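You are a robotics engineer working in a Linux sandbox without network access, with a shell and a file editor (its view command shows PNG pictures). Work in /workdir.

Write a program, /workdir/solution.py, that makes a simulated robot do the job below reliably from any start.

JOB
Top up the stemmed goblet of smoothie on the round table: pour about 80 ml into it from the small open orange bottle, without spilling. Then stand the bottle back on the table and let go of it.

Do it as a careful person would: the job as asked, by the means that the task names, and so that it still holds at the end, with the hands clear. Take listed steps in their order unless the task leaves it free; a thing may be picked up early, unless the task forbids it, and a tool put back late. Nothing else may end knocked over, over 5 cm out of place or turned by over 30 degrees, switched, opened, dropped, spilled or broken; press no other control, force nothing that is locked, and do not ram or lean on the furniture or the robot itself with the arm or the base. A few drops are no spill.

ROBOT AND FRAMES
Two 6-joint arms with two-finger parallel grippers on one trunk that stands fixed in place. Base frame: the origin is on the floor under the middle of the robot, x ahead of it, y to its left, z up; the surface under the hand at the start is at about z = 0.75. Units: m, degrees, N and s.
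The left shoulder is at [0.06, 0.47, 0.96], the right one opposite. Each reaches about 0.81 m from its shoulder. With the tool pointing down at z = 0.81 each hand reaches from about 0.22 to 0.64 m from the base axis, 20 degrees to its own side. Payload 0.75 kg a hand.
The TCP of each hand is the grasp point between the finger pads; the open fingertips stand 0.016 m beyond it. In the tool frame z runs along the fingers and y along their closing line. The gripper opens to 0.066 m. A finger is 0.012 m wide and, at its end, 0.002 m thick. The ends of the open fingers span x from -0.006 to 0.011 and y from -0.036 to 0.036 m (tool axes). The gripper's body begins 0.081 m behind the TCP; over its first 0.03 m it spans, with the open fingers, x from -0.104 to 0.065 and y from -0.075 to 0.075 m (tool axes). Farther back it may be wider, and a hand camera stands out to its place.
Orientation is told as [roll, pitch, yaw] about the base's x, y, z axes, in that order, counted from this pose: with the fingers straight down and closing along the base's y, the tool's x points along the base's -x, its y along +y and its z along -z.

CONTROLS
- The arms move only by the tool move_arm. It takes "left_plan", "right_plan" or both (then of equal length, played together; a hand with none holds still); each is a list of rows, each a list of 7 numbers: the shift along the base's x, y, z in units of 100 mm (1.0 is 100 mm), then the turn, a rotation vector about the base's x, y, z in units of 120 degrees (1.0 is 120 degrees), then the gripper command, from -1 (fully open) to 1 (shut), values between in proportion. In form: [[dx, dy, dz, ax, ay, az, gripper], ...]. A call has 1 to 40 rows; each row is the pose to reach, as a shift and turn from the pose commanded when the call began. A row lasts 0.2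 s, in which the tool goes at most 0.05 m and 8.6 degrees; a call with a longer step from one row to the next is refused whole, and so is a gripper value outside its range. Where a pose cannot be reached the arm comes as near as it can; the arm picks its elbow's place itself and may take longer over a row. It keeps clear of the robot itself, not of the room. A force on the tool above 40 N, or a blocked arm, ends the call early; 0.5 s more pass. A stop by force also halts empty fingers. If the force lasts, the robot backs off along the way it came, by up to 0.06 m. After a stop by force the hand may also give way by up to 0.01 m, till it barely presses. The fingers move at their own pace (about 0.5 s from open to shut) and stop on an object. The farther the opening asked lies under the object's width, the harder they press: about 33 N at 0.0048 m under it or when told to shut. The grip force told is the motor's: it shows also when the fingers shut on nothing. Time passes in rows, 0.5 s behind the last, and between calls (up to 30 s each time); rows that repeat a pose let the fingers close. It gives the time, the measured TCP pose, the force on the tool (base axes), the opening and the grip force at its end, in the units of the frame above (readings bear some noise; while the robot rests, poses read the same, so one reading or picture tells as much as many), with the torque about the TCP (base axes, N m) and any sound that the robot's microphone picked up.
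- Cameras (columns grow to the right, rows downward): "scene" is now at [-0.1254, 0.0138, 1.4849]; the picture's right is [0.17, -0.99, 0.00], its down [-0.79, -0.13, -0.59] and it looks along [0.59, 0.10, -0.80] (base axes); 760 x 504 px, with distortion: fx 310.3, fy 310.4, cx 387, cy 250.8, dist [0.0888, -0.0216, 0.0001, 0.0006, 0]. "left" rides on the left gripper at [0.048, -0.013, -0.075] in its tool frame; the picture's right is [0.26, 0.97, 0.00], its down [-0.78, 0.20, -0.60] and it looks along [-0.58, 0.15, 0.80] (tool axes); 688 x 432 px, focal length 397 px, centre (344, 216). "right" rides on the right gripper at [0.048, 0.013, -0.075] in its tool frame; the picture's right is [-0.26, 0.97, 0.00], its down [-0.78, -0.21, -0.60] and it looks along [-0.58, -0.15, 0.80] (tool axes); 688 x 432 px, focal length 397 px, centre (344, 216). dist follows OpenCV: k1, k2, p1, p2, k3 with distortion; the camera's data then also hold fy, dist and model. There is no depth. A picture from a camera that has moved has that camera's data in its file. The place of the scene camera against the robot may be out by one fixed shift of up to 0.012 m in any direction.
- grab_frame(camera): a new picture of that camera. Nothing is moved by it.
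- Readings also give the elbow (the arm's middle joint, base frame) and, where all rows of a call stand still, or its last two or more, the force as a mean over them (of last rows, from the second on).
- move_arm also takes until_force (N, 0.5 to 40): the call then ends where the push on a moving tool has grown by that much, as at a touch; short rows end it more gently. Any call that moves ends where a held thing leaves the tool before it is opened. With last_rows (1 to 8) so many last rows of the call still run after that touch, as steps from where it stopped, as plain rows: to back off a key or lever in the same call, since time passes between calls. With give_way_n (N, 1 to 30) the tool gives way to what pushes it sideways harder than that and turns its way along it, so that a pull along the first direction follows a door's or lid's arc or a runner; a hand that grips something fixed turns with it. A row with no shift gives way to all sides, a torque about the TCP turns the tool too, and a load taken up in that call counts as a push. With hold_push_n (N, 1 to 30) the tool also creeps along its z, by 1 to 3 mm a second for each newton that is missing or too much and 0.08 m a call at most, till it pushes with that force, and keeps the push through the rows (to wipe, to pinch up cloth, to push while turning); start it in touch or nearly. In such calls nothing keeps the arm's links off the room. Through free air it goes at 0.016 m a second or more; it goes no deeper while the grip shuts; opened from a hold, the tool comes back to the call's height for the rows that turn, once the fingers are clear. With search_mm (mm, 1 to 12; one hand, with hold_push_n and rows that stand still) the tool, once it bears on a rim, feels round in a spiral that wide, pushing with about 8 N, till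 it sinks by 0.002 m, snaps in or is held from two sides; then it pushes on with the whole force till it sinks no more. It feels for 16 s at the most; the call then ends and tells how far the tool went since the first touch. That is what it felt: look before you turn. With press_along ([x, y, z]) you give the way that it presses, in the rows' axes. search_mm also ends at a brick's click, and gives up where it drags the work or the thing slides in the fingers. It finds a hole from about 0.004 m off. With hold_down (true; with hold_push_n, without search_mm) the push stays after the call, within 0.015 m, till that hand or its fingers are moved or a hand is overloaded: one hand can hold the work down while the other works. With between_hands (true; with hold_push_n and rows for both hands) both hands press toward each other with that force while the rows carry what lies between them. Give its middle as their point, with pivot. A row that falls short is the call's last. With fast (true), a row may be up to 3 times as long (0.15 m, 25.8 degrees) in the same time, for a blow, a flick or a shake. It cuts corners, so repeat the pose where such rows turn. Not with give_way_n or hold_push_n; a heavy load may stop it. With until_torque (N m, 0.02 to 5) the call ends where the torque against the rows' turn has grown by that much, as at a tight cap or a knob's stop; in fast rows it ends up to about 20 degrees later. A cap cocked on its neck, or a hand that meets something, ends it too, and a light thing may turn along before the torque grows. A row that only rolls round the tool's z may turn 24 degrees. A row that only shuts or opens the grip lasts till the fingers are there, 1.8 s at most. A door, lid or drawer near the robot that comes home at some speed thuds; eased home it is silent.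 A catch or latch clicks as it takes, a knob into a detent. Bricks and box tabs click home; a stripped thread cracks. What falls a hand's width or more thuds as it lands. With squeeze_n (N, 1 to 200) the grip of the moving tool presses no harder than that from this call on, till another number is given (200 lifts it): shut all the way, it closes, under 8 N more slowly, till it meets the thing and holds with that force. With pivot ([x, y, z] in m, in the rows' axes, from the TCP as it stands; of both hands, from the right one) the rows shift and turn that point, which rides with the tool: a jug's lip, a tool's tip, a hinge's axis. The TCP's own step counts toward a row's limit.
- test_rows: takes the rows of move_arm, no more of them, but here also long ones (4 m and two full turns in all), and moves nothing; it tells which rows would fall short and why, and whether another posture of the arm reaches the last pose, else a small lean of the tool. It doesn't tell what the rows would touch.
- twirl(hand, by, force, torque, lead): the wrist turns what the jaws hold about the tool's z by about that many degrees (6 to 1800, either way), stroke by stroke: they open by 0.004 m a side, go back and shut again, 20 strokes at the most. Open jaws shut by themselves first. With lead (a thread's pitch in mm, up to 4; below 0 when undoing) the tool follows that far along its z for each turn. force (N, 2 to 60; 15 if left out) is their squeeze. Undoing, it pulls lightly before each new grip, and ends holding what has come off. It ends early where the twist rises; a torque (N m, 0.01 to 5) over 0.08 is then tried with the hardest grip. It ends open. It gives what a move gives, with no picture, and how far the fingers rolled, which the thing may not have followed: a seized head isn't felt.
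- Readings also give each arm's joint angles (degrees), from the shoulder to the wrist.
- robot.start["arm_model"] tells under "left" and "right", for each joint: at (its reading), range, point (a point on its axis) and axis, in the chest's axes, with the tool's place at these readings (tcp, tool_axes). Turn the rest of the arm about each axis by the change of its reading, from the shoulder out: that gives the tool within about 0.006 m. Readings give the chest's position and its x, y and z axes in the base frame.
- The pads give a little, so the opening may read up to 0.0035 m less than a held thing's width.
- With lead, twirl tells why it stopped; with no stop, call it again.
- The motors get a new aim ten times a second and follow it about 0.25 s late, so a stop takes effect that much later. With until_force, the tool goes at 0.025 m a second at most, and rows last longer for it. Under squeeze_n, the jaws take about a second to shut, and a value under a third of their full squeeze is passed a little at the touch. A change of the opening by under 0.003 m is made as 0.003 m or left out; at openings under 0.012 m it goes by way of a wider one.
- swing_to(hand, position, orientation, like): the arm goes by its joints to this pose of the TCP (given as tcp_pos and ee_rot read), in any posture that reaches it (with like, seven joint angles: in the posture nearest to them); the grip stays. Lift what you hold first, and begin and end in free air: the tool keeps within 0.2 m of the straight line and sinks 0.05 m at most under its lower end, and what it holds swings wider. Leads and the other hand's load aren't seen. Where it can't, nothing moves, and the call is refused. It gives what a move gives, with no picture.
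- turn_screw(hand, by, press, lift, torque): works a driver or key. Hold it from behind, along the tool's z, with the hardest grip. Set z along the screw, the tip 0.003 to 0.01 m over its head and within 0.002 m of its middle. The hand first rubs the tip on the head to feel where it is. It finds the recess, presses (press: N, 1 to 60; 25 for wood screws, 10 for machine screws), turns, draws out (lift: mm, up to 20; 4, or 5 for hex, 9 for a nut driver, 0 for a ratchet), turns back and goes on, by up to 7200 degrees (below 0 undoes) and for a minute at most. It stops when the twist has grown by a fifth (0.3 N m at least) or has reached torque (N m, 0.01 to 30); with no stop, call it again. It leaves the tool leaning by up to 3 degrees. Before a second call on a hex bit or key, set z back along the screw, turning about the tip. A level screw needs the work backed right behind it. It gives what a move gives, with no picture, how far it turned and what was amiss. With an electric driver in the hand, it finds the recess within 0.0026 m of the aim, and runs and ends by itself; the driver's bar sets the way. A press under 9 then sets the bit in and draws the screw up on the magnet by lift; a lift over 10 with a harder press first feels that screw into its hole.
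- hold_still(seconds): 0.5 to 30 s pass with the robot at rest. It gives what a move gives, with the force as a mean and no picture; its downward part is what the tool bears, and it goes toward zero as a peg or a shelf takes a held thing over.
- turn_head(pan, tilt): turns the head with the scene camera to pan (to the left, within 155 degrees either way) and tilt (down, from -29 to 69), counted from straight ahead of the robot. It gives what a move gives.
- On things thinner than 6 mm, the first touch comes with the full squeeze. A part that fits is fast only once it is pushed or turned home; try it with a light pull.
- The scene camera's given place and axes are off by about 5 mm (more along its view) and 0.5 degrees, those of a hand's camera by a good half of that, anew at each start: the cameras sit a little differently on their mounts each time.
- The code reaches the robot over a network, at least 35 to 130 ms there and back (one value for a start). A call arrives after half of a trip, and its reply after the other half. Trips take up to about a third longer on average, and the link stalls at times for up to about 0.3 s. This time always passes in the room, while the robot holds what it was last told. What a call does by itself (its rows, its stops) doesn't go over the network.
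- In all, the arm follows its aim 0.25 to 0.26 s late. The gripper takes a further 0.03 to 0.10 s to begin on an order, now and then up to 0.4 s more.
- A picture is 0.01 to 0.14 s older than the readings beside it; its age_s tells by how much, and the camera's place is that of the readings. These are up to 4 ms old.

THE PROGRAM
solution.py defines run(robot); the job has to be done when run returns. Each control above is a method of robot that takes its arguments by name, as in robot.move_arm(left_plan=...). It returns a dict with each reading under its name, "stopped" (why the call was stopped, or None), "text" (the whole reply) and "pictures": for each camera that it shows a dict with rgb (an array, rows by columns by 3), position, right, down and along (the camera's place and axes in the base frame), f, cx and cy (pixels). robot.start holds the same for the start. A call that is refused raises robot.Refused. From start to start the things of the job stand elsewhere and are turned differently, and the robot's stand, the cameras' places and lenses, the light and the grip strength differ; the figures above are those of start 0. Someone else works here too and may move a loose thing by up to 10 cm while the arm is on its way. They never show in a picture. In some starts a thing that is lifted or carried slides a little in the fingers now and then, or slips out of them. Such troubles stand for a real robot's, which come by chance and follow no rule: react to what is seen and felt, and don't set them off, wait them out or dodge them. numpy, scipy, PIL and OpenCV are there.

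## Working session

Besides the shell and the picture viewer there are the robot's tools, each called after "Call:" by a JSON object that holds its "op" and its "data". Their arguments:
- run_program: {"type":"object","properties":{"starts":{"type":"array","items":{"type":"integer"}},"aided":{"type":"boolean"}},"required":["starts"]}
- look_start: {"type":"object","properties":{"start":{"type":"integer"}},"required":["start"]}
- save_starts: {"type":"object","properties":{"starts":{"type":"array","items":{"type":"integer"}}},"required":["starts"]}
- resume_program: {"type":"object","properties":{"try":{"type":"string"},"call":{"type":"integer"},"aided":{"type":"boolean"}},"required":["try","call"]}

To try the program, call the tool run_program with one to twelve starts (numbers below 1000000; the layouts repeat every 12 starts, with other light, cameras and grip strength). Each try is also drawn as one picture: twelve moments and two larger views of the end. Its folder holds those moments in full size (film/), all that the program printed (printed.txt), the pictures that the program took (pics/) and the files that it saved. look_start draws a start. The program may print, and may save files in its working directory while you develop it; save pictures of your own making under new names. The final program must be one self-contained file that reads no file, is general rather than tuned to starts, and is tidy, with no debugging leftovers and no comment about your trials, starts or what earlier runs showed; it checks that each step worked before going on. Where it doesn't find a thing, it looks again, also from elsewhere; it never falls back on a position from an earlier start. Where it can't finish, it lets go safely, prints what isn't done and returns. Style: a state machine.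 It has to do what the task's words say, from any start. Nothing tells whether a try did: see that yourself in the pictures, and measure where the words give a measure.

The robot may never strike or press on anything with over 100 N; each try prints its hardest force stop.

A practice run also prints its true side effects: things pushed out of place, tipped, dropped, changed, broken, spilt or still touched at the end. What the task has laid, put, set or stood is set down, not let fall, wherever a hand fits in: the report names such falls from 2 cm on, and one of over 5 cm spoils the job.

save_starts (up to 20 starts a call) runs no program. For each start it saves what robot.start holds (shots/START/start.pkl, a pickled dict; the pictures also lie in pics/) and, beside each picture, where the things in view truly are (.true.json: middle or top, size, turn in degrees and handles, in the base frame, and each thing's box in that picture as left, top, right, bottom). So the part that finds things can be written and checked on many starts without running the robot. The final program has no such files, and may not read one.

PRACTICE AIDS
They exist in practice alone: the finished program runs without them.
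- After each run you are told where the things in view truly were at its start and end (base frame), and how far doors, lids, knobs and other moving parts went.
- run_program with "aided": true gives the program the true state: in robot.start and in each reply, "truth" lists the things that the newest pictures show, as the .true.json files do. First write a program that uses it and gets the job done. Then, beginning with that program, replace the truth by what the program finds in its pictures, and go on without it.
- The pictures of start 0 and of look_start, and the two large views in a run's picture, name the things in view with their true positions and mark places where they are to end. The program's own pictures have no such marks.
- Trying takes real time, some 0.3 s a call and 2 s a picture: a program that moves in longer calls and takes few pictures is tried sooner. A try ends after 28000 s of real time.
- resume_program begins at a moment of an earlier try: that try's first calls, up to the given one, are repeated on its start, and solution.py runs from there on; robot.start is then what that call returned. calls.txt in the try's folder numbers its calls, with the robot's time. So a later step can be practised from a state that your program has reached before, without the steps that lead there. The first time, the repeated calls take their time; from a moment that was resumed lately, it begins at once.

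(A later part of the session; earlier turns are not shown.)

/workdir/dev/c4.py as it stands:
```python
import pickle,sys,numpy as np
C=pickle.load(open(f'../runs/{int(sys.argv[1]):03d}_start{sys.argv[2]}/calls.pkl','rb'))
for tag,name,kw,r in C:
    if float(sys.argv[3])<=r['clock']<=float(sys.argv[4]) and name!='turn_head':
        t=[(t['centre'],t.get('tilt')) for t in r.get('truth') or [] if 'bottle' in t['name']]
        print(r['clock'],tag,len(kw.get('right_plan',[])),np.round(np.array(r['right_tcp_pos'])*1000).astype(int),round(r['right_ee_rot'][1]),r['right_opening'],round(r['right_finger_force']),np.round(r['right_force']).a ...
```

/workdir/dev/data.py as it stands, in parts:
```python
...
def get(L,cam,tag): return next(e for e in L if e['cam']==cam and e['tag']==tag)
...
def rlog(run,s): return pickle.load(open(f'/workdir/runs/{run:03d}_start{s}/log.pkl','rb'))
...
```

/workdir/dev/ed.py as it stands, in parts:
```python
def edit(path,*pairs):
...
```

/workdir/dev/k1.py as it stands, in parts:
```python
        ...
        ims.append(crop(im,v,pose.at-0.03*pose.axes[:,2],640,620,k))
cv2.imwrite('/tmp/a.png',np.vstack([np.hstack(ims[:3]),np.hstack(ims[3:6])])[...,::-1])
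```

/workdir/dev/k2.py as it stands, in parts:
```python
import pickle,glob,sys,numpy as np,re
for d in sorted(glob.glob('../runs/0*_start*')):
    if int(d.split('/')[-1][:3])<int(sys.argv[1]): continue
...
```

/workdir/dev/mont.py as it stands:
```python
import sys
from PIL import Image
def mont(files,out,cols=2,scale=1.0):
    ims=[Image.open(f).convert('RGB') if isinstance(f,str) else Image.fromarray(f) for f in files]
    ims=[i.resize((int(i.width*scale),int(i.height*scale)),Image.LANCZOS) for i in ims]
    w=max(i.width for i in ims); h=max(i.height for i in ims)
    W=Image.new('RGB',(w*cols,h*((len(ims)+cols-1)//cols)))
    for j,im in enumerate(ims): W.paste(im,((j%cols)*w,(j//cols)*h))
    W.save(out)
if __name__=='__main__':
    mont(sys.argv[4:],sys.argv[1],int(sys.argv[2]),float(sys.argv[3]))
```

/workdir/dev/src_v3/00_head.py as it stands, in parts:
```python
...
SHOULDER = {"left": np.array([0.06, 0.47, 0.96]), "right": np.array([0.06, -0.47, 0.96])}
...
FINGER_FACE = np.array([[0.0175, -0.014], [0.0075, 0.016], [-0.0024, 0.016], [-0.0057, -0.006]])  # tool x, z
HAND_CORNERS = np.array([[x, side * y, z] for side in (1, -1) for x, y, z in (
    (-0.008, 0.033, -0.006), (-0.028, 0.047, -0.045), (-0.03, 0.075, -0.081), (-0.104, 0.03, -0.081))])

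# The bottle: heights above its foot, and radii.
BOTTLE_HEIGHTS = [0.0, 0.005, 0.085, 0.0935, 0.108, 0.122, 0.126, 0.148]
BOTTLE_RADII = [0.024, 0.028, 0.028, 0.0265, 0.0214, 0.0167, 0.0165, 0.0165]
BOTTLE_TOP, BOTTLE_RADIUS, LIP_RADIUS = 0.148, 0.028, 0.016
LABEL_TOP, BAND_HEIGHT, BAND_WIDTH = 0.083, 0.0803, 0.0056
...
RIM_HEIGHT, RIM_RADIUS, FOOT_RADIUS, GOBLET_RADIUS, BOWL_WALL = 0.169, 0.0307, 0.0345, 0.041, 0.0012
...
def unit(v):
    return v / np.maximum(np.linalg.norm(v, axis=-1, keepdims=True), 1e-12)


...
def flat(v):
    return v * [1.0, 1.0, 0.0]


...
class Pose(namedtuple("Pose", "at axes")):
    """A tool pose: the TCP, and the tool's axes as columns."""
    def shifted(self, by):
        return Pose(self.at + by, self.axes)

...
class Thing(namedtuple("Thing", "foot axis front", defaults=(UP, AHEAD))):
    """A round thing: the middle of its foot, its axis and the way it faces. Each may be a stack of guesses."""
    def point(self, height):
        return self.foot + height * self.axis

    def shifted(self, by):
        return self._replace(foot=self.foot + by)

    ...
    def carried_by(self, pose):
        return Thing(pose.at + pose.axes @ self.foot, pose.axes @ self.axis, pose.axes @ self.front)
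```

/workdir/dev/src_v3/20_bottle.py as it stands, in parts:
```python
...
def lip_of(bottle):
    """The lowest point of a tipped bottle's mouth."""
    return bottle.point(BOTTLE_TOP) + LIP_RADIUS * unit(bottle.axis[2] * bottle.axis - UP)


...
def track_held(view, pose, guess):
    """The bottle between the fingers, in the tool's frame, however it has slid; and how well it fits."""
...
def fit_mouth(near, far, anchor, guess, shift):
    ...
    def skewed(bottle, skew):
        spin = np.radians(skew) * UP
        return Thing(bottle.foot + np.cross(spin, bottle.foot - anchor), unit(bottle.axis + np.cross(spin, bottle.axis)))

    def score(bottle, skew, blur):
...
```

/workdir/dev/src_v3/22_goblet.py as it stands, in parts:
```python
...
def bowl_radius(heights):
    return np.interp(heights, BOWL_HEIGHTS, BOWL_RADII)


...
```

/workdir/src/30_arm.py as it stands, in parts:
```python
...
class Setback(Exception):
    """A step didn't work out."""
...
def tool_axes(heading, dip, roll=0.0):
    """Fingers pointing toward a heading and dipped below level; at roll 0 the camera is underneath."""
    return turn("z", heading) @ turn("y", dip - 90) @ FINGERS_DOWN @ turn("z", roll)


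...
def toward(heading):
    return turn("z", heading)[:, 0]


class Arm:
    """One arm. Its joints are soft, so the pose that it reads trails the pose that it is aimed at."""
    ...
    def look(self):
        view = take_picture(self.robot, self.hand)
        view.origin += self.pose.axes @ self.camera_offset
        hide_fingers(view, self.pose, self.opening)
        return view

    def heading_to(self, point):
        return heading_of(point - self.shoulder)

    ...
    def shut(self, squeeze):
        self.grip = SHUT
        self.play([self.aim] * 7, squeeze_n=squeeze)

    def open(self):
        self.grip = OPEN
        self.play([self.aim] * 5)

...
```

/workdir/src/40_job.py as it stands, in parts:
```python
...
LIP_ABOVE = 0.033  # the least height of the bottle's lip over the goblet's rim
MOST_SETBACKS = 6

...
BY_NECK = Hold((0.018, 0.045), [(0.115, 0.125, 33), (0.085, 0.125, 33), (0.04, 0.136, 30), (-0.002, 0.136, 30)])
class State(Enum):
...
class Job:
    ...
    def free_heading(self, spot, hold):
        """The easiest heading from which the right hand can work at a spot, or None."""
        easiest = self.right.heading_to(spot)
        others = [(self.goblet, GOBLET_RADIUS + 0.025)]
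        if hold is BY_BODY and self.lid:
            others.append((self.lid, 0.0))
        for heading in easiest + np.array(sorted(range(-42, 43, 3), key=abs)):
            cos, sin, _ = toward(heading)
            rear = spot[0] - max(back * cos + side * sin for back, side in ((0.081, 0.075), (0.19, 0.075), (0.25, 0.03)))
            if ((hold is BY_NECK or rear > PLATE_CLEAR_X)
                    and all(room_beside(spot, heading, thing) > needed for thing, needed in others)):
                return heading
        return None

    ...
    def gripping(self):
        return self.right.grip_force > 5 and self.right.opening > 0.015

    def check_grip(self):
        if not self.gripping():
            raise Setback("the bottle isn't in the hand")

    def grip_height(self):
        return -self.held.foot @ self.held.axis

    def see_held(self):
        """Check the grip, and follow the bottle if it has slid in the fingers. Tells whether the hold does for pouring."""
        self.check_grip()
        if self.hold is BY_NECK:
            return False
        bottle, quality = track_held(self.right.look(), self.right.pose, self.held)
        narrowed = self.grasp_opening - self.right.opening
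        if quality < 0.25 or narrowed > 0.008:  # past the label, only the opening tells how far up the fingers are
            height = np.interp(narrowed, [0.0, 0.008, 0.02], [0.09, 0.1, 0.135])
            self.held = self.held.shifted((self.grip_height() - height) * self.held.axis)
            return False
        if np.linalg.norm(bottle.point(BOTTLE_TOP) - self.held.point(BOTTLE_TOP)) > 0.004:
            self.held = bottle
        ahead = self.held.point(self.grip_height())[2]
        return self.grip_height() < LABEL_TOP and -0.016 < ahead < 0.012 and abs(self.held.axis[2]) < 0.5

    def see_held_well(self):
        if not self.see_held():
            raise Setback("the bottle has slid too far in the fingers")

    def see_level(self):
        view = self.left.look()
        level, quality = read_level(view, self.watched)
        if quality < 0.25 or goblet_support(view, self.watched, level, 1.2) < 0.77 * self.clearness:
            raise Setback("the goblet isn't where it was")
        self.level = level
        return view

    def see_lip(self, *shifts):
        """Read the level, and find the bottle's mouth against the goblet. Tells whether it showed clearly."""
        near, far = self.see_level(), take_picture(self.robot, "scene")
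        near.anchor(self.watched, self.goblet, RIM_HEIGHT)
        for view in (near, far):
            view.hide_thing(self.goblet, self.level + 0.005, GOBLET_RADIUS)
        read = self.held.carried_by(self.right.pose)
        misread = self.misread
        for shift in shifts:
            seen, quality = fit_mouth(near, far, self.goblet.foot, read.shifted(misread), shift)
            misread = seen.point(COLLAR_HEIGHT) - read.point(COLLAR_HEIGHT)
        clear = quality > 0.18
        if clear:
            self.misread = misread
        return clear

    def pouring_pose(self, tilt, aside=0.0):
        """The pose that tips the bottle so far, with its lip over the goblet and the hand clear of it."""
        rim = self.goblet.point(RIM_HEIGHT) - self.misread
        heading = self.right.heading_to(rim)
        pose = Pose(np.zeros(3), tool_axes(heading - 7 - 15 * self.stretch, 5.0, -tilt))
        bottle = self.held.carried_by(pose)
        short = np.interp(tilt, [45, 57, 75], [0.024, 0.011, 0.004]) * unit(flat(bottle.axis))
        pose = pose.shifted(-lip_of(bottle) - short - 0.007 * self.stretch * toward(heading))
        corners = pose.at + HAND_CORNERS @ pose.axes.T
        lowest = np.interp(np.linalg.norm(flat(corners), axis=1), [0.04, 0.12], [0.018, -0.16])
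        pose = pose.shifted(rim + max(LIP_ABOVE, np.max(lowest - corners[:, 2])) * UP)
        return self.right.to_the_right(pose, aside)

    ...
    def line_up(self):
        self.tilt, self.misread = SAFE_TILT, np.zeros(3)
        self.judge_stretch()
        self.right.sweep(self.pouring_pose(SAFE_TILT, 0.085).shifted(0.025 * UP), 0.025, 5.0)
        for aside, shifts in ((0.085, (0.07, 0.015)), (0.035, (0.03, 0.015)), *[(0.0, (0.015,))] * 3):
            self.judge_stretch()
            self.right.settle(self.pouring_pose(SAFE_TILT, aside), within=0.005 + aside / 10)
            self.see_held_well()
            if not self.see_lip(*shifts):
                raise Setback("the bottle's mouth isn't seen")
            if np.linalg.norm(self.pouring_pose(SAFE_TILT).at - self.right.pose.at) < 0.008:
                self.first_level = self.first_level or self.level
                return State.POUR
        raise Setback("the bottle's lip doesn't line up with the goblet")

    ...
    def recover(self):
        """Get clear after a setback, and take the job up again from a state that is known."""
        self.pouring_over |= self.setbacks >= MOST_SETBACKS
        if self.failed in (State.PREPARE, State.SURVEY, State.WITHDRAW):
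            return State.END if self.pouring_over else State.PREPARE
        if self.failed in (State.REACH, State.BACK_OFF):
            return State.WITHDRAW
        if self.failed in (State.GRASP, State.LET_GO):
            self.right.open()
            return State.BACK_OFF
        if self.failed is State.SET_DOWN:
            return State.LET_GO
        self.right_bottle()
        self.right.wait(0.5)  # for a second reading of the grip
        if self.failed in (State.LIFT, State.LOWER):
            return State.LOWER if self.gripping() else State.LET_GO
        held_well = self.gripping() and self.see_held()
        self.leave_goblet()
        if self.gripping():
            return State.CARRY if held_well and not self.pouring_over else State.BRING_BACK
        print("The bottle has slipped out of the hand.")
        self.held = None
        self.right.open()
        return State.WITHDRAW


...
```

```bash
cd /workdir/dev && cp -r ../src src_v4 && cat ed.py && python3 - <<'P'
from ed import edit
edit('../src/00_head.py',
("""    (-0.008, 0.033, -0.006), (-0.028, 0.047, -0.045), (-0.03, 0.075, -0.081), (-0.104, 0.03, -0.081))])""",
"""    (-0.008, 0.033, -0.006), (-0.028, 0.047, -0.045), (-0.104, 0.03, -0.072),
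    (-0.025, 0.075, -0.072), (-0.01, 0.075, -0.072), (0.005, 0.075, -0.072), (0.02, 0.075, -0.072))])  # with a margin"""))
edit('../src/40_job.py',
("MOST_SETBACKS = 6","MOST_SETBACKS = 10"),
(("    def see_held(self):","    def see_level(self):"),
'''    def see_held(self):
        """Check the grip, and follow the bottle if it has slid in the fingers."""
        self.check_grip()
        if self.hold is BY_NECK:
            return
        bottle, quality = track_held(self.right.look(), self.right.pose, self.held)
        narrowed = self.grasp_opening - self.right.opening
        if quality < 0.25 or narrowed > 0.008:  # past the label, only the opening tells how far up the fingers are
            height = np.interp(narrowed, [0.0, 0.008, 0.02], [0.09, 0.1, 0.135])
            self.held = self.held.shifted((self.grip_height() - height) * self.held.axis)
        elif np.linalg.norm(bottle.point(BOTTLE_TOP) - self.held.point(BOTTLE_TOP)) > 0.004:
            self.held = bottle

    def fit_to_pour(self, margin=0.0):
        ahead = self.held.point(self.grip_height())[2]
        return (self.grip_height() < LABEL_TOP - margin and margin - 0.016 < ahead < 0.012 - margin
                and abs(self.held.point(BOTTLE_TOP)[2]) < 0.045 - margin)

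    def see_held_well(self):
        self.see_held()
        if not self.fit_to_pour():
            raise Setback("the bottle has slid too far in the fingers")

'''),
(("        pose = Pose(np.zeros(3), tool_axes(heading - 7","        corners = pose.at"),
'''        pose = Pose(np.zeros(3), tool_axes(heading, 5.0, -tilt))
        short = np.interp(tilt, [45, 57, 75], [0.024, 0.011, 0.004]) * toward(heading + 90)
        nearer = (0.003 + 0.003 * self.stretch) * toward(heading)
        pose = pose.shifted(-lip_of(self.held.carried_by(pose)) - short - nearer)
'''),
("        heading = self.right.heading_to(rim)\n","        heading = self.right.heading_to(rim) - 7 - 15 * self.stretch\n"),
("                self.first_level = self.first_level or self.level\n",""),
("        self.see_level()\n        return State.LINE_UP","        self.see_level()\n        self.first_level = self.first_level or self.level\n        return State.LINE_UP"),
("        held_well = self.gripping() and self.see_held()\n",""),
("            return State.CARRY if held_well and not self.pouring_over else State.BRING_BACK",
 "            return State.CARRY if self.fit_to_pour(0.003) and not self.pouring_over else State.BRING_BACK"),
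)
P
sed -n '/def see_held(self)/,/def see_lip/p;/def pouring_pose/,/def judge/p' ../src/40_job.py
cat > k3.py <<'P'
from data import *
class J(Job):
    def __init__(s): pass
j=J(); j.right=Arm.__new__(Arm); j.right.shoulder=SHOULDER['right']; j.goblet=Thing(np.array([.654,-.142,.752])); j.misread=np.zeros(3); j.stretch=0
for h,lean,z in ((.058,14,0),(.058,22,0),(.07,19,-.005),(.083,19,-.007),(.083,28,-.012),(.07,5,.005)):
    ax=np.array([-np.cos(np.radians(lean)),0,-np.sin(np.radians(lean))]); j.held=Thing(np.array([0,0,z])-h*ax,ax)
    out=[]
    for t in (45,53,61,69,77,85,95,105):
        p=j.pouring_pose(t); lip=lip_of(j.held.carried_by(p))-j.goblet.point(RIM_HEIGHT)
        rail=p.at+np.array([[x,.075,-.081] for x in np.linspace(-.02,.02,9)])@p.axes.T-j.goblet.foot
        hh=np.linspace(.06,.17,60); d=np.min(np.hypot(np.linalg.norm(flat(rail),axis=1)[:,None]-bowl_radius(hh),rail[:,2:]-hh))
        out.append(f'{t}: lip {lip[2]*1000:.0f} gap {d*1000:.0f}')
    print(h,lean,z,j.fit_to_pour(),' | '.join(out))
P
python3 k3.py
```

```text
def edit(path,*pairs):
    s=open(path).read()
    for a,b in pairs:
        if isinstance(a,tuple):
            i=s.index(a[0]); j=s.index(a[1],i); s=s[:i]+b+s[j:]
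        else:
            assert s.count(a)==1,(a,s.count(a)); s=s.replace(a,b)
    open(path,'w').write(s)
    def see_held(self):
        """Check the grip, and follow the bottle if it has slid in the fingers."""
        self.check_grip()
        if self.hold is BY_NECK:
            return
        bottle, quality = track_held(self.right.look(), self.right.pose, self.held)
        narrowed = self.grasp_opening - self.right.opening
        if quality < 0.25 or narrowed > 0.008:  # past the label, only the opening tells how far up the fingers are
            height = np.interp(narrowed, [0.0, 0.008, 0.02], [0.09, 0.1, 0.135])
            self.held = self.held.shifted((self.grip_height() - height) * self.held.axis)
        elif np.linalg.norm(bottle.point(BOTTLE_TOP) - self.held.point(BOTTLE_TOP)) > 0.004:
            self.held = bottle

    def fit_to_pour(self, margin=0.0):
        ahead = self.held.point(self.grip_height())[2]
        return (self.grip_height() < LABEL_TOP - margin and margin - 0.016 < ahead < 0.012 - margin
                and abs(self.held.point(BOTTLE_TOP)[2]) < 0.045 - margin)

    def see_held_well(self):
        self.see_held()
        if not self.fit_to_pour():
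            raise Setback("the bottle has slid too far in the fingers")

    def see_level(self):
        view = self.left.look()
        level, quality = read_level(view, self.watched)
        if quality < 0.25 or goblet_support(view, self.watched, level, 1.2) < 0.77 * self.clearness:
            raise Setback("the goblet isn't where it was")
        self.level = level
        return view

    def see_lip(self, *shifts):
    def pouring_pose(self, tilt, aside=0.0):
        """The pose that tips the bottle so far, with its lip over the goblet and the hand clear of it."""
        rim = self.goblet.point(RIM_HEIGHT) - self.misread
        heading = self.right.heading_to(rim) - 7 - 15 * self.stretch
        pose = Pose(np.zeros(3), tool_axes(heading, 5.0, -tilt))
        short = np.interp(tilt, [45, 57, 75], [0.024, 0.011, 0.004]) * toward(heading + 90)
        nearer = (0.003 + 0.003 * self.stretch) * toward(heading)
        pose = pose.shifted(-lip_of(self.held.carried_by(pose)) - short - nearer)
        corners = pose.at + HAND_CORNERS @ pose.axes.T
        lowest = np.interp(np.linalg.norm(flat(corners), axis=1), [0.04, 0.12], [0.018, -0.16])
        pose = pose.shifted(rim + max(LIP_ABOVE, np.max(lowest - corners[:, 2])) * UP)
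        return self.right.to_the_right(pose, aside)

    def judge_stretch(self):
0.058 14 0 True 45: lip 51 gap 35 | 53: lip 47 gap 37 | 61: lip 38 gap 39 | 69: lip 33 gap 44 | 77: lip 33 gap 49 | 85: lip 33 gap 57 | 95: lip 33 gap 66 | 105: lip 33 gap 74
0.058 22 0 True 45: lip 75 gap 25 | 53: lip 69 gap 27 | 61: lip 59 gap 29 | 69: lip 44 gap 33 | 77: lip 33 gap 38 | 85: lip 33 gap 46 | 95: lip 33 gap 56 | 105: lip 33 gap 65
0.07 19 -0.005 True 45: lip 71 gap 27 | 53: lip 69 gap 28 | 61: lip 66 gap 30 | 69: lip 55 gap 33 | 77: lip 42 gap 36 | 85: lip 33 gap 42 | 95: lip 33 gap 50 | 105: lip 33 gap 59
0.083 19 -0.007 True 45: lip 62 gap 26 | 53: lip 61 gap 27 | 61: lip 60 gap 28 | 69: lip 57 gap 31 | 77: lip 54 gap 34 | 85: lip 45 gap 38 | 95: lip 33 gap 44 | 105: lip 33 gap 51
0.083 28 -0.012 True 45: lip 95 gap 22 | 53: lip 90 gap 22 | 61: lip 85 gap 22 | 69: lip 82 gap 24 | 77: lip 72 gap 24 | 85: lip 56 gap 26 | 95: lip 46 gap 33 | 105: lip 33 gap 39
0.07 5 0.005 True 45: lip 33 gap 52 | 53: lip 33 gap 53 | 61: lip 33 gap 55 | 69: lip 33 gap 58 | 77: lip 33 gap 62 | 85: lip 33 gap 67 | 95: lip 33 gap 74 | 105: lip 33 gap 81
```

```bash
cd /workdir/dev && python3 - <<'P'
from ed import edit
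edit('../src/40_job.py',
("                and abs(self.held.point(BOTTLE_TOP)[2]) < 0.045 - margin)","                and abs(self.held.axis[2]) < 0.5 - 10 * margin)"),
("""            cos, sin, _ = toward(heading)
            rear = spot[0] - max(back * cos + side * sin for back, side in ((0.081, 0.075), (0.19, 0.075), (0.25, 0.03)))
""","""            rear = spot[0] - np.max(HAND_FROM_ABOVE @ toward(heading)[:2])
"""))
edit('../src/00_head.py',
(("HAND_CORNERS =","\n# The bottle: heights"),
'''HAND_CORNERS = np.array([[x, side * y, z] for side in (1, -1) for x, y, z in (  # with a margin toward the tips
    (-0.008, 0.033, -0.006), (-0.028, 0.047, -0.045), (-0.104, 0.03, -0.072),
    (-0.025, 0.075, -0.072), (-0.01, 0.075, -0.072), (0.005, 0.075, -0.072), (0.02, 0.075, -0.072))])
HAND_FROM_ABOVE = np.array([[0.081, 0.075], [0.19, 0.075], [0.25, 0.03]])  # behind the TCP, to the side
'''))
edit('../src/20_bottle.py',
("""        return Thing(bottle.foot + np.cross(spin, bottle.foot - anchor), unit(bottle.axis + np.cross(spin, bottle.axis)))""",
"""        return Thing(bottle.foot + np.cross(spin, bottle.foot - anchor),
                     unit(bottle.axis + np.cross(spin, bottle.axis)))"""))
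P
cd .. && ./build.sh && awk 'length>120{print FILENAME": "FNR": "length}' solution.py; python3 -m pyflakes solution.py 2>&1 | head; ./build.sh spy trace
```

```text
python3.13: No module named pyflakes
```

Call:
{"op": "run_program", "data": {"starts": [36,37,38,39,40,41,42,43,44,45,46,47]}}

```text
start 36: the program ran to its end; ended at 205 s after 169 calls; force stops 0; side effects: none; picture: runs/035_start36/film.png
truly, at the start (base frame, m): smoothie bottle middle [0.277, 0.074, 0.824], turned 114.0 degrees; goblet middle [0.457, -0.046, 0.838], turned 37.0 degrees; lid middle [0.28, 0.28, 0.757], turned -90.0 degrees
truly, at the end (base frame, m): smoothie bottle middle [0.278, 0.075, 0.824], turned 118.0 degrees; goblet middle [0.457, -0.046, 0.838], turned 37.0 degrees; placemat middle [0.651, 0.521, 0.752], its own corners [[0.415, 0.689, 0.753], [0.409, 0.373, 0.755], [0.872, 0.362, 0.756], [0.878, 0.677, 0.751]], 100% lying open; lid middle [0.28, 0.28, 0.757], turned -90.0 degrees
Poured about 86 ml.

start 37: the program ran to its end; ended at 204 s after 159 calls; force stops 0; side effects: none; picture: runs/035_start37/film.png
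truly, at the start (base frame, m): smoothie bottle middle [0.346, 0.039, 0.824], turned 55.0 degrees; goblet middle [0.655, -0.119, 0.837], turned 84.0 degrees; lid middle [0.38, 0.23, 0.757], turned -90.0 degrees
truly, at the end (base frame, m): smoothie bottle middle [0.348, 0.043, 0.824], turned 51.0 degrees; goblet middle [0.655, -0.119, 0.837], turned 84.0 degrees; lid middle [0.38, 0.23, 0.757], turned -90.0 degrees; placemat middle [0.751, 0.47, 0.752], its own corners [[0.515, 0.639, 0.753], [0.509, 0.323, 0.755], [0.972, 0.311, 0.756], [0.978, 0.627, 0.751]], 100% lying open
Poured about 81 ml.

start 38: the program ran to its end; ended at 210 s after 169 calls; force stops 0; side effects: none; picture: runs/035_start38/film.png
truly, at the start (base frame, m): smoothie bottle middle [0.312, -0.076, 0.824], turned -94.0 degrees; goblet middle [0.526, -0.167, 0.837], turned 176.0 degrees; lid middle [0.28, 0.18, 0.757], turned -90.0 degrees
truly, at the end (base frame, m): smoothie bottle middle [0.318, -0.073, 0.824], turned -94.0 degrees; goblet middle [0.526, -0.167, 0.837], turned 176.0 degrees; placemat middle [0.651, 0.42, 0.752], its own corners [[0.415, 0.589, 0.753], [0.409, 0.273, 0.755], [0.872, 0.261, 0.756], [0.878, 0.577, 0.751]], 100% lying open
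Poured about 78 ml.

start 39: the program ran to its end; ended at 217 s after 180 calls; force stops 0; side effects: none; picture: runs/035_start39/film.png
truly, at the start (base frame, m): smoothie bottle middle [0.351, -0.075, 0.824], turned 43.0 degrees; goblet middle [0.654, -0.142, 0.837], turned 84.0 degrees; lid middle [0.28, 0.18, 0.757], turned -90.0 degrees
truly, at the end (base frame, m): smoothie bottle middle [0.355, -0.068, 0.824], turned 43.0 degrees; goblet middle [0.654, -0.142, 0.837], turned 84.0 degrees; placemat middle [0.651, 0.421, 0.752], its own corners [[0.415, 0.589, 0.753], [0.409, 0.273, 0.755], [0.872, 0.262, 0.756], [0.878, 0.577, 0.751]], 100% lying open; lid middle [0.28, 0.18, 0.757], turned -90.0 degrees
Poured about 80 ml.

start 40: the program ran to its end; ended at 220 s after 180 calls; force stops 0; side effects: none; picture: runs/035_start40/film.png
truly, at the start (base frame, m): smoothie bottle middle [0.345, 0.03, 0.824], turned -98.0 degrees; goblet middle [0.687, -0.172, 0.837], turned -106.0 degrees; lid middle [0.33, 0.18, 0.757], turned -90.0 degrees
truly, at the end (base frame, m): smoothie bottle middle [0.349, 0.036, 0.824], turned -97.0 degrees; goblet middle [0.687, -0.172, 0.837], turned -106.0 degrees; placemat middle [0.701, 0.42, 0.752], its own corners [[0.465, 0.589, 0.753], [0.459, 0.273, 0.755], [0.922, 0.261, 0.756], [0.928, 0.577, 0.751]], 100% lying open; lid middle [0.33, 0.18, 0.757], turned -90.0 degrees
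Poured about 86 ml.

start 41: the program ran to its end; ended at 207 s after 172 calls; force stops 0; side effects: none; picture: runs/035_start41/film.png
truly, at the start (base frame, m): smoothie bottle middle [0.261, -0.064, 0.824], turned -139.0 degrees; goblet middle [0.516, -0.091, 0.837], turned 155.0 degrees; lid middle [0.28, 0.18, 0.757], turned -90.0 degrees
truly, at the end (base frame, m): smoothie bottle middle [0.263, -0.06, 0.824], turned -139.0 degrees; goblet middle [0.516, -0.091, 0.837], turned 155.0 degrees; placemat middle [0.651, 0.42, 0.752], its own corners [[0.415, 0.589, 0.753], [0.409, 0.273, 0.755], [0.872, 0.261, 0.756], [0.878, 0.577, 0.751]], 100% lying open
Poured about 74 ml.

start 42: the program ran to its end; ended at 209 s after 177 calls; force stops 0; side effects: none; picture: runs/035_start42/film.png
truly, at the start (base frame, m): smoothie bottle middle [0.384, 0.001, 0.824], turned 26.0 degrees; goblet middle [0.667, -0.091, 0.837], turned 66.0 degrees; lid middle [0.38, 0.23, 0.757], turned -90.0 degrees
truly, at the end (base frame, m): smoothie bottle middle [0.388, 0.006, 0.824], turned 24.0 degrees; goblet middle [0.667, -0.091, 0.837], turned 66.0 degrees; lid middle [0.38, 0.23, 0.757], turned -90.0 degrees; placemat middle [0.751, 0.471, 0.752], its own corners [[0.515, 0.639, 0.753], [0.509, 0.323, 0.755], [0.972, 0.312, 0.756], [0.978, 0.627, 0.751]], 100% lying open
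Poured about 79 ml.

start 43: the program ran to its end; ended at 184 s after 161 calls; force stops 0; side effects: none; picture: runs/035_start43/film.png
truly, at the start (base frame, m): smoothie bottle middle [0.326, -0.051, 0.824], turned -112.0 degrees; goblet middle [0.566, 0.024, 0.838], turned 36.0 degrees; lid middle [0.28, 0.23, 0.757], turned -90.0 degrees
truly, at the end (base frame, m): smoothie bottle middle [0.331, -0.045, 0.824], turned -110.0 degrees; goblet middle [0.566, 0.024, 0.838], turned 36.0 degrees; placemat middle [0.651, 0.47, 0.752], its own corners [[0.415, 0.639, 0.753], [0.409, 0.323, 0.755], [0.872, 0.311, 0.756], [0.878, 0.627, 0.751]], 100% lying open; lid middle [0.28, 0.23, 0.757], turned -90.0 degrees
Poured about 81 ml.

start 44: the program ran to its end; ended at 377 s after 274 calls; force stops 0; side effects: bottle mango broken; picture: runs/035_start44/film.png
truly, at the start (base frame, m): smoothie bottle middle [0.217, 0.135, 0.824], turned -8.0 degrees; goblet middle [0.591, 0.029, 0.837], turned -74.0 degrees; lid middle [0.28, 0.28, 0.757], turned -90.0 degrees
truly, at the end (base frame, m): smoothie bottle middle [0.269, 0.145, 0.824], turned -10.0 degrees; goblet middle [0.591, 0.029, 0.837], turned -74.0 degrees; placemat middle [0.651, 0.521, 0.752], its own corners [[0.415, 0.689, 0.753], [0.409, 0.373, 0.755], [0.872, 0.362, 0.756], [0.878, 0.677, 0.751]], 100% lying open; lid middle [0.28, 0.28, 0.757], turned -90.0 degrees
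!! grasp move_arm None [('heard', 'crack')]
!! lift move_arm stopped in row 4 (right hand): the held thing left the tool; the commanded pose is now the measured one []
LIFT: the right arm didn't get there: stopped in row 4 (right hand): the held thing left the tool; the commanded pose is now the measured one
!! lift move_arm stopped in row 4 (right hand): the held thing left the tool; the commanded pose is now the measured one []
LIFT: the right arm didn't get there: stopped in row 4 (right hand): the held thing left the tool; the commanded pose is now the measured one
Poured about 80 ml.

start 45: the program ran to its end; ended at 351 s after 188 calls; force stops 0; side effects: bottle mango tipped; spilled 144 ml or g; something was spilt; picture: runs/035_start45/film.png
truly, at the start (base frame, m): smoothie bottle middle [0.412, -0.03, 0.824], turned 164.0 degrees; goblet middle [0.604, -0.041, 0.837], turned 12.0 degrees; lid middle [0.38, 0.18, 0.757], turned -90.0 degrees
truly, at the end (base frame, m): smoothie bottle middle [0.358, -0.03, 0.777], turned -48.0 degrees; goblet middle [0.604, -0.041, 0.837], turned 12.0 degrees; placemat middle [0.751, 0.421, 0.752], its own corners [[0.515, 0.589, 0.753], [0.509, 0.273, 0.755], [0.972, 0.262, 0.756], [0.978, 0.577, 0.751]], 100% lying open; lid middle [0.38, 0.18, 0.757], turned -90.0 degrees
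LIFT: the bottle has slid too far in the fingers
LIFT: the bottle has slid too far in the fingers
LIFT: the bottle has slid too far in the fingers
REACH: the hand's camera doesn't find the bottle
REACH: the hand's camera doesn't find the bottle
REACH: the hand's camera doesn't find the bottle
REACH: the hand's camera doesn't find the bottle
REACH: the hand's camera doesn't find the bottle
REACH: the hand's camera doesn't find the bottle
REACH: the hand's camera doesn't find the bottle
Poured about 0 ml.
Not done: the goblet should have got 80 ml.

start 46: the program ran to its end; ended at 191 s after 171 calls; force stops 0; side effects: none; picture: runs/035_start46/film.png
truly, at the start (base frame, m): smoothie bottle middle [0.406, 0.0, 0.824], turned -131.0 degrees; goblet middle [0.569, 0.04, 0.838], turned -142.0 degrees; lid middle [0.38, 0.28, 0.757], turned -90.0 degrees
truly, at the end (base frame, m): smoothie bottle middle [0.404, 0.007, 0.824], turned -130.0 degrees; goblet middle [0.568, 0.041, 0.838], turned -142.0 degrees; lid middle [0.38, 0.28, 0.757], turned -90.0 degrees; placemat middle [0.751, 0.521, 0.752], its own corners [[0.515, 0.689, 0.753], [0.509, 0.373, 0.755], [0.972, 0.362, 0.756], [0.978, 0.677, 0.751]], 100% lying open
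Poured about 76 ml.

start 47: the program ran to its end; ended at 202 s after 168 calls; force stops 0; side effects: none; picture: runs/035_start47/film.png
truly, at the start (base frame, m): smoothie bottle middle [0.328, -0.039, 0.824], turned -19.0 degrees; goblet middle [0.491, -0.102, 0.837], turned -152.0 degrees; lid middle [0.28, 0.23, 0.757], turned -90.0 degrees
truly, at the end (base frame, m): smoothie bottle middle [0.332, -0.036, 0.824], turned -25.0 degrees; goblet middle [0.491, -0.102, 0.837], turned -152.0 degrees; placemat middle [0.651, 0.471, 0.752], its own corners [[0.415, 0.639, 0.753], [0.409, 0.323, 0.755], [0.872, 0.312, 0.756], [0.878, 0.627, 0.751]], 100% lying open; lid middle [0.28, 0.23, 0.757], turned -90.0 degrees
Poured about 79 ml.
```

```bash
cd /workdir && cut -c1-170 runs/035_start45/trace.txt | head -90; cd dev; python3 c4.py 35 45 25 160 | grep -v "^[0-9.]* \(reach\|withdraw\)"
```

```text
== prepare 0.0
== survey 10.3
 q [] [412. -28. 750.] [599. -39. 752.] [373. 176. 750.]
== reach 11.9
 q [0.55, 0.52, 0.47, 0.55] 51.466882041400076 (0.04, 0.06)
== grasp 20.4
 stand [437.8 -55.6 823.8] [ 3.3 -3.5] tool [-14.5   2.6  65.4] [0.53] 
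 stand [437.  -53.  823.9] [ 1.9 -4.3] tool [-4.6  1.3 28.9] [0.48] 
 stand [431.2 -52.5 821.1] [ 2.5 -4.8] tool [ 5.2  4.4 -3.5] [0.43] 
 stand [431.4 -53.6 820.3] [ 2.9 -4.5] tool [ 1.4 -0.6  1.1] [0.46] 
 stand [432.8 -50.9 823.7] [ 2.6 -4.7] tool [-2.  -0.3  3.8] [0.42] 
== lift 44.5
 held [24.6  0.4 10.8] [ -0.3 -13.6] [0.41] 0.0512 
== recover 47.6
== lower 50.1
 held [24.6  0.4 10.8] [ -0.3 -13.6] [0.43] 0.0512 
== set_down 50.1
== let_go 55.2
== back_off 57.1
== withdraw 61.6
== survey 66.5
 q [] [409. -26. 750.] [599. -39. 752.] [373. 178. 750.]
== reach 67.6
 q [0.51, 0.5, 0.41, 0.54] 51.831376937492706 (0.04, 0.06)
== grasp 75.9
 stand [436.2 -54.1 823.7] [ 3.2 -3.4] tool [-14.8   3.3  65.6] [0.53] 
 stand [435.  -50.4 824.5] [ 1.7 -4.3] tool [-4.   2.6 28.8] [0.48] 
 stand [429.8 -50.8 820.9] [ 2.4 -4.8] tool [ 2.9  3.4 -1.9] [0.44] 
 stand [429.9 -51.2 820.4] [ 2.8 -4.5] tool [-0.5  0.7 -1. ] [0.44] 
 stand [432.4 -50.  823.3] [ 2.7 -4.6] tool [-4.6 -0.3  1.3] [0.41] 
== lift 97.5
 held [22.1 -0.1 11.9] [  1.  -15.4] [0.42] 0.0512 
== lift 100.4
 held [39.8 -0.5 16.9] [  1.  -15.4] [0.21] 0.0429 
== recover 103.4
== lower 105.9
 held [39.8 -0.5 16.9] [  1.  -15.4] [0.26] 0.0429 
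== set_down 105.9
== let_go 111.1
== back_off 112.9
== withdraw 117.4
== survey 122.3
 q [] [415. -20. 750.] [599. -39. 752.] [373. 178. 750.]
== reach 123.4
 q [0.54, 0.51, 0.42, 0.55] 51.73048393461565 (0.04, 0.06)
== grasp 131.7
 stand [441.8 -47.4 823.6] [ 3.4 -3.5] tool [-18.8   1.6  63. ] [0.54] 
 stand [438.3 -46.1 821.6] [ 3.3 -3.9] tool [-4.5  1.6 25.6] [0.5] 
 stand [435.7 -44.  821.2] [ 3.  -4.4] tool [1.4 3.7 1.3] [0.44] 
 stand [435.7 -44.3 820.6] [ 3.1 -4.6] tool [-0.4  0.6 -0.5] [0.44] 
 stand [438.7 -42.3 823. ] [ 3.  -4.7] tool [-3.3 -0.2  1.4] [0.41] 
== lift 151.8
 held [-3.3 -0.2  1.4] [ -0.  -14.3] [0.41] 0.0509 
== lift 154.2
 held [74.  -0.1 21.3] [ -0.  -14.3] [0.29] 0.0269 
== recover 159.7
== lower 162.2
 held [74.  -0.1 21.3] [ -0.  -14.3] [0.23] 0.0269 
== set_down 162.2
== let_go 167.1
== back_off 168.9
== withdraw 173.4
== survey 178.5
 q [] [239. -35. 750.] [599. -39. 752.] [374. 176. 750.]
== reach 179.6
 q [0.17, 0.16, 0.17, 0.18] 67.6331155906148 (0.018, 0.045)
== recover 190.6
== withdraw 190.6
== survey 202.2
 q [] [239. -35. 750.] [599. -39. 752.] [374. 176. 750.]
== reach 203.3
 q [0.16, 0.16, 0.16, 0.17] 67.6331155906148 (0.018, 0.045)
== recover 214.2
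== withdraw 214.2
== survey 226.3
 q [] [239. -35. 750.] [599. -39. 752.] [373. 178. 750.]
== reach 227.5
 q [0.19, 0.16, 0.17, 0.19] 67.6331155906148 (0.018, 0.045)
== recover 238.2
== withdraw 238.2
== survey 250.2
 q [] [239. -35. 750.] [599. -39. 752.] [373. 178. 750.]
== reach 251.4
 q [0.16, 0.17, 0.16, 0.17] 67.6331155906148 (0.018, 0.045)
== recover 262.4
== withdraw 262.4
== survey 274.6
 q [] [239. -35. 750.] [599. -39. 752.] [374. 176. 750.]
== reach 275.8
 q [0.19, 0.17, 0.17, 0.19] 67.6331155906148 (0.018, 0.045)
27.6 grasp 6 [ 399 -108  823] -71 0.0659 0 [-6 -4  9]  
28.6 grasp 2 [ 397 -110  821] -71 0.0659 0 [4 4 1]  
29.7 grasp 2 [ 398 -110  829] -72 0.0659 0 [  6   6 -11]  
32.4 grasp 5 [420 -80 821] -76 0.0659 0 [-4 -7  9]  
33.5 grasp 2 [422 -75 826] -76 0.0659 0 [-2 -1 -9]  
34.5 grasp 2 [420 -77 826] -76 0.0659 0 [  6   6 -13]  
36.9 grasp 4 [436 -53 821] -77 0.0659 0 [ -6 -10   7]  
37.9 grasp 2 [438 -52 825] -78 0.0659 0 [  0   0 -10]  
40.1 grasp 2 [433 -53 819] -77 0.0659 0 [5 1 6]  
41.2 grasp 2 [431 -54 822] -77 0.0659 0 [  8   8 -12]  
44.5 grasp 7 [430 -54 822] -77 0.0512 22 [ 8  6 -4]  
47.6 lift 4 [431 -54 849] -77 0.0512 22 [  8   7 -10]  
50.1 recover 0 [430 -54 849] -77 0.0512 22 [ 6  6 -7]  
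52.7 set_down 2 [429 -53 848] -78 0.0512 22 [-7 -8  9]  
53.5 set_down 1 [430 -52 848] -78 0.0512 23 [-7 -7 14]  
54.4 set_down 1 [431 -50 848] -78 0.0512 22 [-6 -7 16]  
55.2 set_down 1 [431 -50 848] -78 0.0512 22 [2 2 3]  
57.1 let_go 5 [430 -52 843] -77 0.0659 0 [0 1 4]  
58.3 back_off 3 [416 -66 835] -77 0.0659 0 [  8   6 -10]  
60.0 back_off 5 [390 -93 848] -75 0.0659 0 [  5   6 -14]  
61.6 back_off 5 [ 367 -132  870] -63 0.0659 0 [  6   7 -12]  
82.8 grasp 6 [ 398 -106  823] -71 0.0659 0 [-6 -5 10]  
83.8 grasp 2 [ 395 -109  821] -71 0.0659 0 [3 4 2]  
84.9 grasp 2 [ 397 -109  828] -72 0.0659 0 [  2  -1 -12]  
87.5 grasp 5 [419 -76 822] -76 0.0659 0 [-6 -6  9]  
88.6 grasp 2 [420 -76 826] -76 0.0659 0 [ 2  0 -9]  
89.7 grasp 2 [419 -75 827] -76 0.0659 0 [  2   3 -12]  
92.1 grasp 4 [434 -51 823] -78 0.0659 0 [-7 -7  7]  
94.2 grasp 2 [431 -51 820] -77 0.0659 0 [4 2 5]  
97.5 grasp 7 [430 -51 819] -77 0.0512 22 [2 1 5]  
100.4 lift 4 [430 -50 847] -77 0.0512 22 [  8   8 -12]  
103.4 lift 4 [431 -50 876] -77 0.0429 22 [  8   7 -10]  
105.9 recover 0 [431 -50 876] -77 0.0429 21 [ 6  5 -9]  
108.5 set_down 2 [431 -50 876] -78 0.0426 21 [-5 -5 12]  
109.4 set_down 1 [432 -49 876] -78 0.0426 21 [-5 -6 14]  
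110.2 set_down 1 [433 -48 876] -79 0.0426 21 [-6 -5 17]  
111.1 set_down 1 [433 -48 876] -79 0.0426 21 [-3 -2  7]  
112.9 let_go 5 [432 -50 866] -77 0.0656 0 [0 1 6]  
114.1 back_off 3 [418 -63 861] -80 0.0656 0 [4 2 6]  
115.6 back_off 4 [395 -87 872] -78 0.0656 0 [  7   6 -13]  
117.4 back_off 6 [ 368 -127  890] -65 0.0656 0 [  6   8 -11]  
138.3 grasp 6 [ 398 -100  822] -71 0.0656 0 [-6 -5  9]  
139.4 grasp 2 [ 402 -100  825] -72 0.0656 0 [-6 -4  8]  
141.9 grasp 5 [427 -72 821] -76 0.0656 0 [-5 -7  9]  
143.0 grasp 2 [426 -68 828] -76 0.0656 0 [  3   1 -11]  
144.0 grasp 2 [424 -68 823] -76 0.0656 0 [-1 -1  7]  
146.4 grasp 4 [438 -47 822] -76 0.0656 0 [-7 -9  7]  
148.5 grasp 2 [436 -44 820] -76 0.0656 0 [-5 -7  8]  
151.8 grasp 7 [437 -44 820] -76 0.0509 22 [-5 -7  9]  
154.2 lift 4 [437 -44 844] -76 0.0509 22 [  9   7 -15]  
157.6 lift 4 [439 -41 882] -77 0.0275 22 [ 7  6 -5]  
158.7 lift 2 [439 -41 882] -78 0.0272 22 [-2 -2 17]  
159.7 lift 2 [439 -41 882] -78 0.0269 22 [ 2 -1 16]  
```

View /workdir/runs/035_start45/film.png

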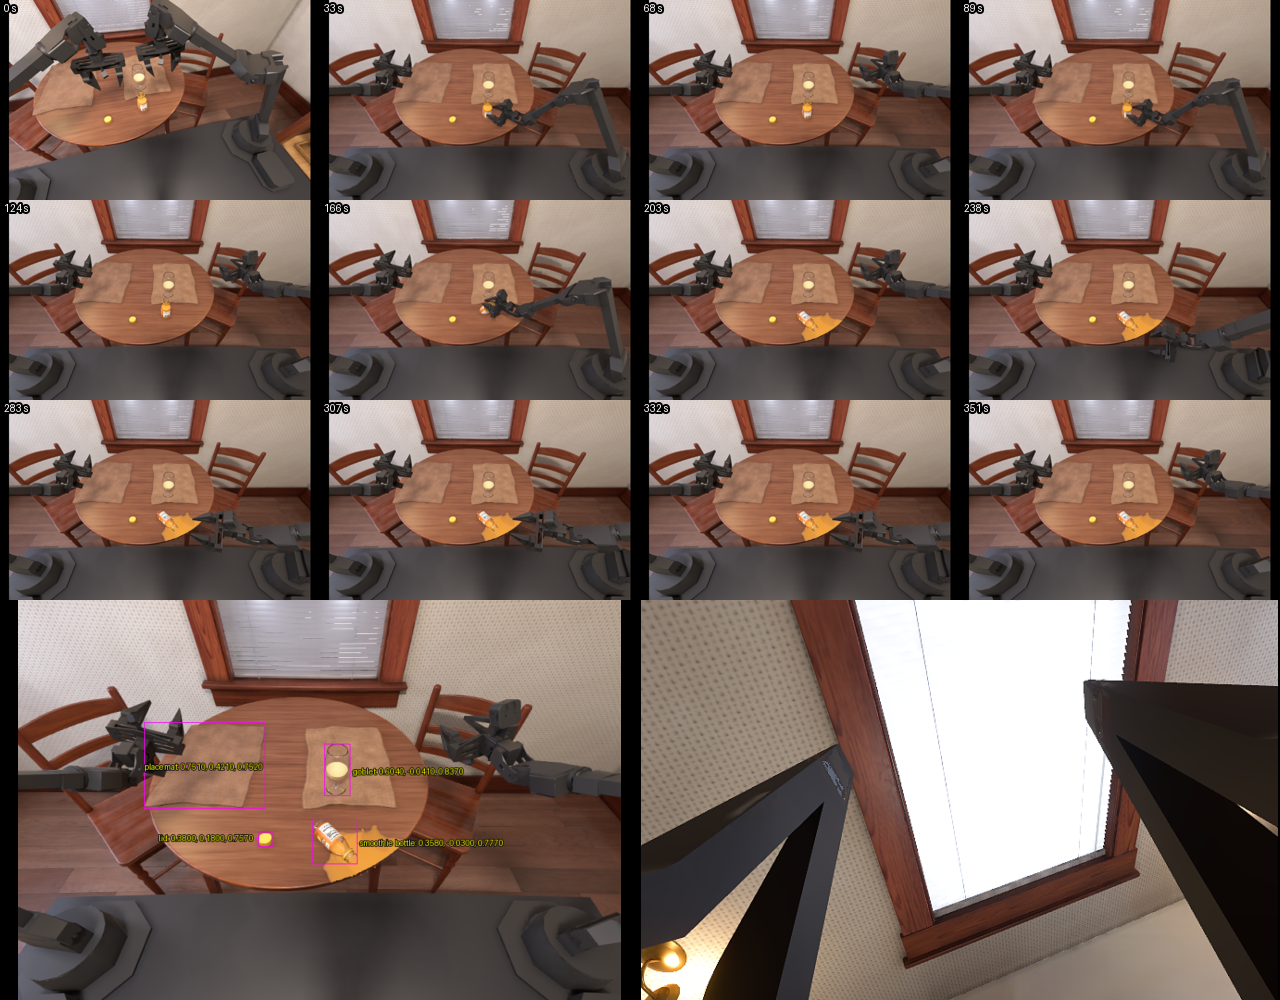

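```bash
cd /workdir/dev && python3 c4.py 35 45 159 175; python3 - <<'P'
from data import *
L=rlog(35,45)
ims=[]
for e in L:
    if e['cam']=='right' and e['r']['clock'] in (44.5,47.6,100.4,103.4,151.8,154.2,159.7,162.2):
        im=np.array(e['pic']['rgb']); im=cv2.resize(im,None,fx=.7,fy=.7); cv2.putText(im,str(e['r']['clock']),(5,20),0,.7,(0,255,0),2); ims.append(im)
f=cv2.imread(glob.glob('../runs/035_start45/film/05*')[0])[...,::-1]
ims.append(cv2.resize(f[200:330,340:547],ims[0].shape[1::-1],interpolation=cv2.INTER_CUBIC))
cv2.imwrite('/tmp/a.png',np.vstack([np.hstack(ims[i:i+3]) for i in (0,3,6)])[...,::-1])
for d in sorted(glob.glob('../runs/0*_start*')):
    if int(d.split('/')[-1][:3])<29: continue
    try: C=pickle.load(open(d+'/calls.pkl','rb'))
    except Exception: continue
    print(d.split('/')[-1],[(kw.get('squeeze_n'),round(r['right_finger_force']),round(r['right_opening']*1000,1),r.get('heard','')) for tag,name,kw,r in C if tag=='grasp' and name=='move_arm' and kw['right_plan'][0][6]>0][:4])
P
```

```text
159.7 lift 2 [439 -41 882] -78 0.0269 22 [ 2 -1 16]  
162.2 recover 0 [439 -41 881] -77 0.0269 22 [ 0 -2 16]  
164.4 set_down 2 [439 -41 881] -77 0.0269 22 [-4 -6 24]  
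165.3 set_down 1 [439 -41 881] -78 0.0269 22 [-7 -9 28]  
166.2 set_down 1 [440 -40 882] -78 0.0269 22 [ -8 -10  34]  
167.1 set_down 1 [440 -40 882] -78 0.0269 22 [-4 -4 22]  
168.9 let_go 5 [434 -46 847] -74 0.0659 0 [0 1 4]  
170.1 back_off 3 [422 -52 844] -78 0.0659 0 [3 2 5]  
171.6 back_off 4 [399 -79 854] -76 0.0659 0 [  5   7 -12]  
173.4 back_off 6 [ 373 -118  873] -64 0.0659 0 [  6   8 -12]  
029_start24 [(200, 33, 48.8, '')]
029_start25 [(200, 29, 47.3, ''), (200, 32, 45.5, '')]
029_start26 [(200, 31, 48.0, '')]
029_start27 [(200, 29, 47.5, '')]
029_start28 [(200, 33, 48.7, '')]
029_start29 [(200, 33, 47.3, '')]
029_start30 [(200, 20, 47.6, '')]
029_start31 [(200, 31, 48.1, '')]
029_start32 [(27, 25, 29.9, ''), (200, 31, 47.9, '')]
029_start33 [(200, 32, 47.3, '')]
029_start34 [(200, 31, 47.2, '')]
029_start35 [(200, 27, 49.4, '')]
030_start10 [(200, 32, 47.3, ''), (200, 32, 45.1, ''), (200, 33, 45.4, ''), (200, 32, 45.9, '')]
030_start14 [(200, 22, 48.6, ''), (200, 22, 46.8, ''), (200, 22, 47.9, ''), (200, 22, 48.2, '')]
031_start10 [(200, 32, 49.3, '')]
031_start12 [(200, 24, 51.2, '')]
031_start15 [(200, 21, 50.5, '')]
031_start24 [(200, 32, 50.3, '')]
031_start25 [(200, 29, 48.8, '')]
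031_start28 [(200, 33, 50.5, '')]
031_start3 [(200, 22, 51.2, ''), (200, 22, 51.6, '')]
031_start32 [(27, 23, 30.8, ''), (200, 30, 49.7, '')]
032_start25 [(200, 29, 48.8, ''), (200, 32, 45.7, ''), (None, 31, 45.7, ''), (None, 31, 45.7, '')]
032_start3 [(200, 23, 51.6, ''), (200, 22, 49.2, ''), (None, 22, 49.2, ''), (None, 22, 49.2, '')]
033_start10 [(25.0, 22, 49.8, '')]
033_start12 [(25.0, 24, 50.9, '')]
033_start25 [(25.0, 21, 51.0, ''), (25.0, 22, 50.3, '')]
033_start26 [(25.0, 22, 50.3, '')]
033_start3 [(25.0, 23, 50.8, '')]
033_start32 [(25.0, 22, 29.5, ''), (25.0, 21, 51.1, '')]
033_start34 [(25.0, 21, 49.9, '')]
033_start8 [(25.0, 22, 29.6, ''), (25.0, 22, 29.9, ''), (25.0, 20, 50.4, '')]
034_start10 [(30.0, 31, 48.4, '')]
034_start12 [(30.0, 24, 50.9, '')]
034_start20 [(30.0, 30, 27.9, ''), (30.0, 30, 45.6, '')]
034_start25 [(30.0, 29, 48.5, '')]
034_start26 [(30.0, 32, 49.9, '')]
034_start3 [(30.0, 22, 50.0, ''), (30.0, 23, 50.4, ''), (30.0, 22, 50.4, '')]
034_start32 [(30.0, 33, 27.7, ''), (30.0, 33, 27.7, ''), (30.0, 32, 27.0, ''), (30.0, 32, 44.8, '')]
034_start8 [(30.0, 30, 27.8, ''), (30.0, 31, 46.5, '')]
035_start36 [(30.0, 33, 49.0, '')]
035_start37 [(30.0, 24, 49.8, '')]
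035_start38 [(30.0, 27, 50.5, '')]
035_start39 [(30.0, 23, 49.4, '')]
035_start40 [(30.0, 33, 50.3, '')]
035_start41 [(30.0, 29, 50.2, '')]
035_start42 [(30.0, 33, 48.7, '')]
035_start43 [(30.0, 26, 49.8, '')]
035_start44 [(30.0, 33, 26.7, 'crack'), (30.0, 33, 26.2, ''), (30.0, 33, 26.2, ''), (30.0, 32, 44.6, '')]
035_start45 [(30.0, 22, 51.2, ''), (30.0, 22, 51.2, ''), (30.0, 22, 50.9, '')]
035_start46 [(30.0, 31, 48.6, '')]
035_start47 [(30.0, 27, 48.4, '')]
```

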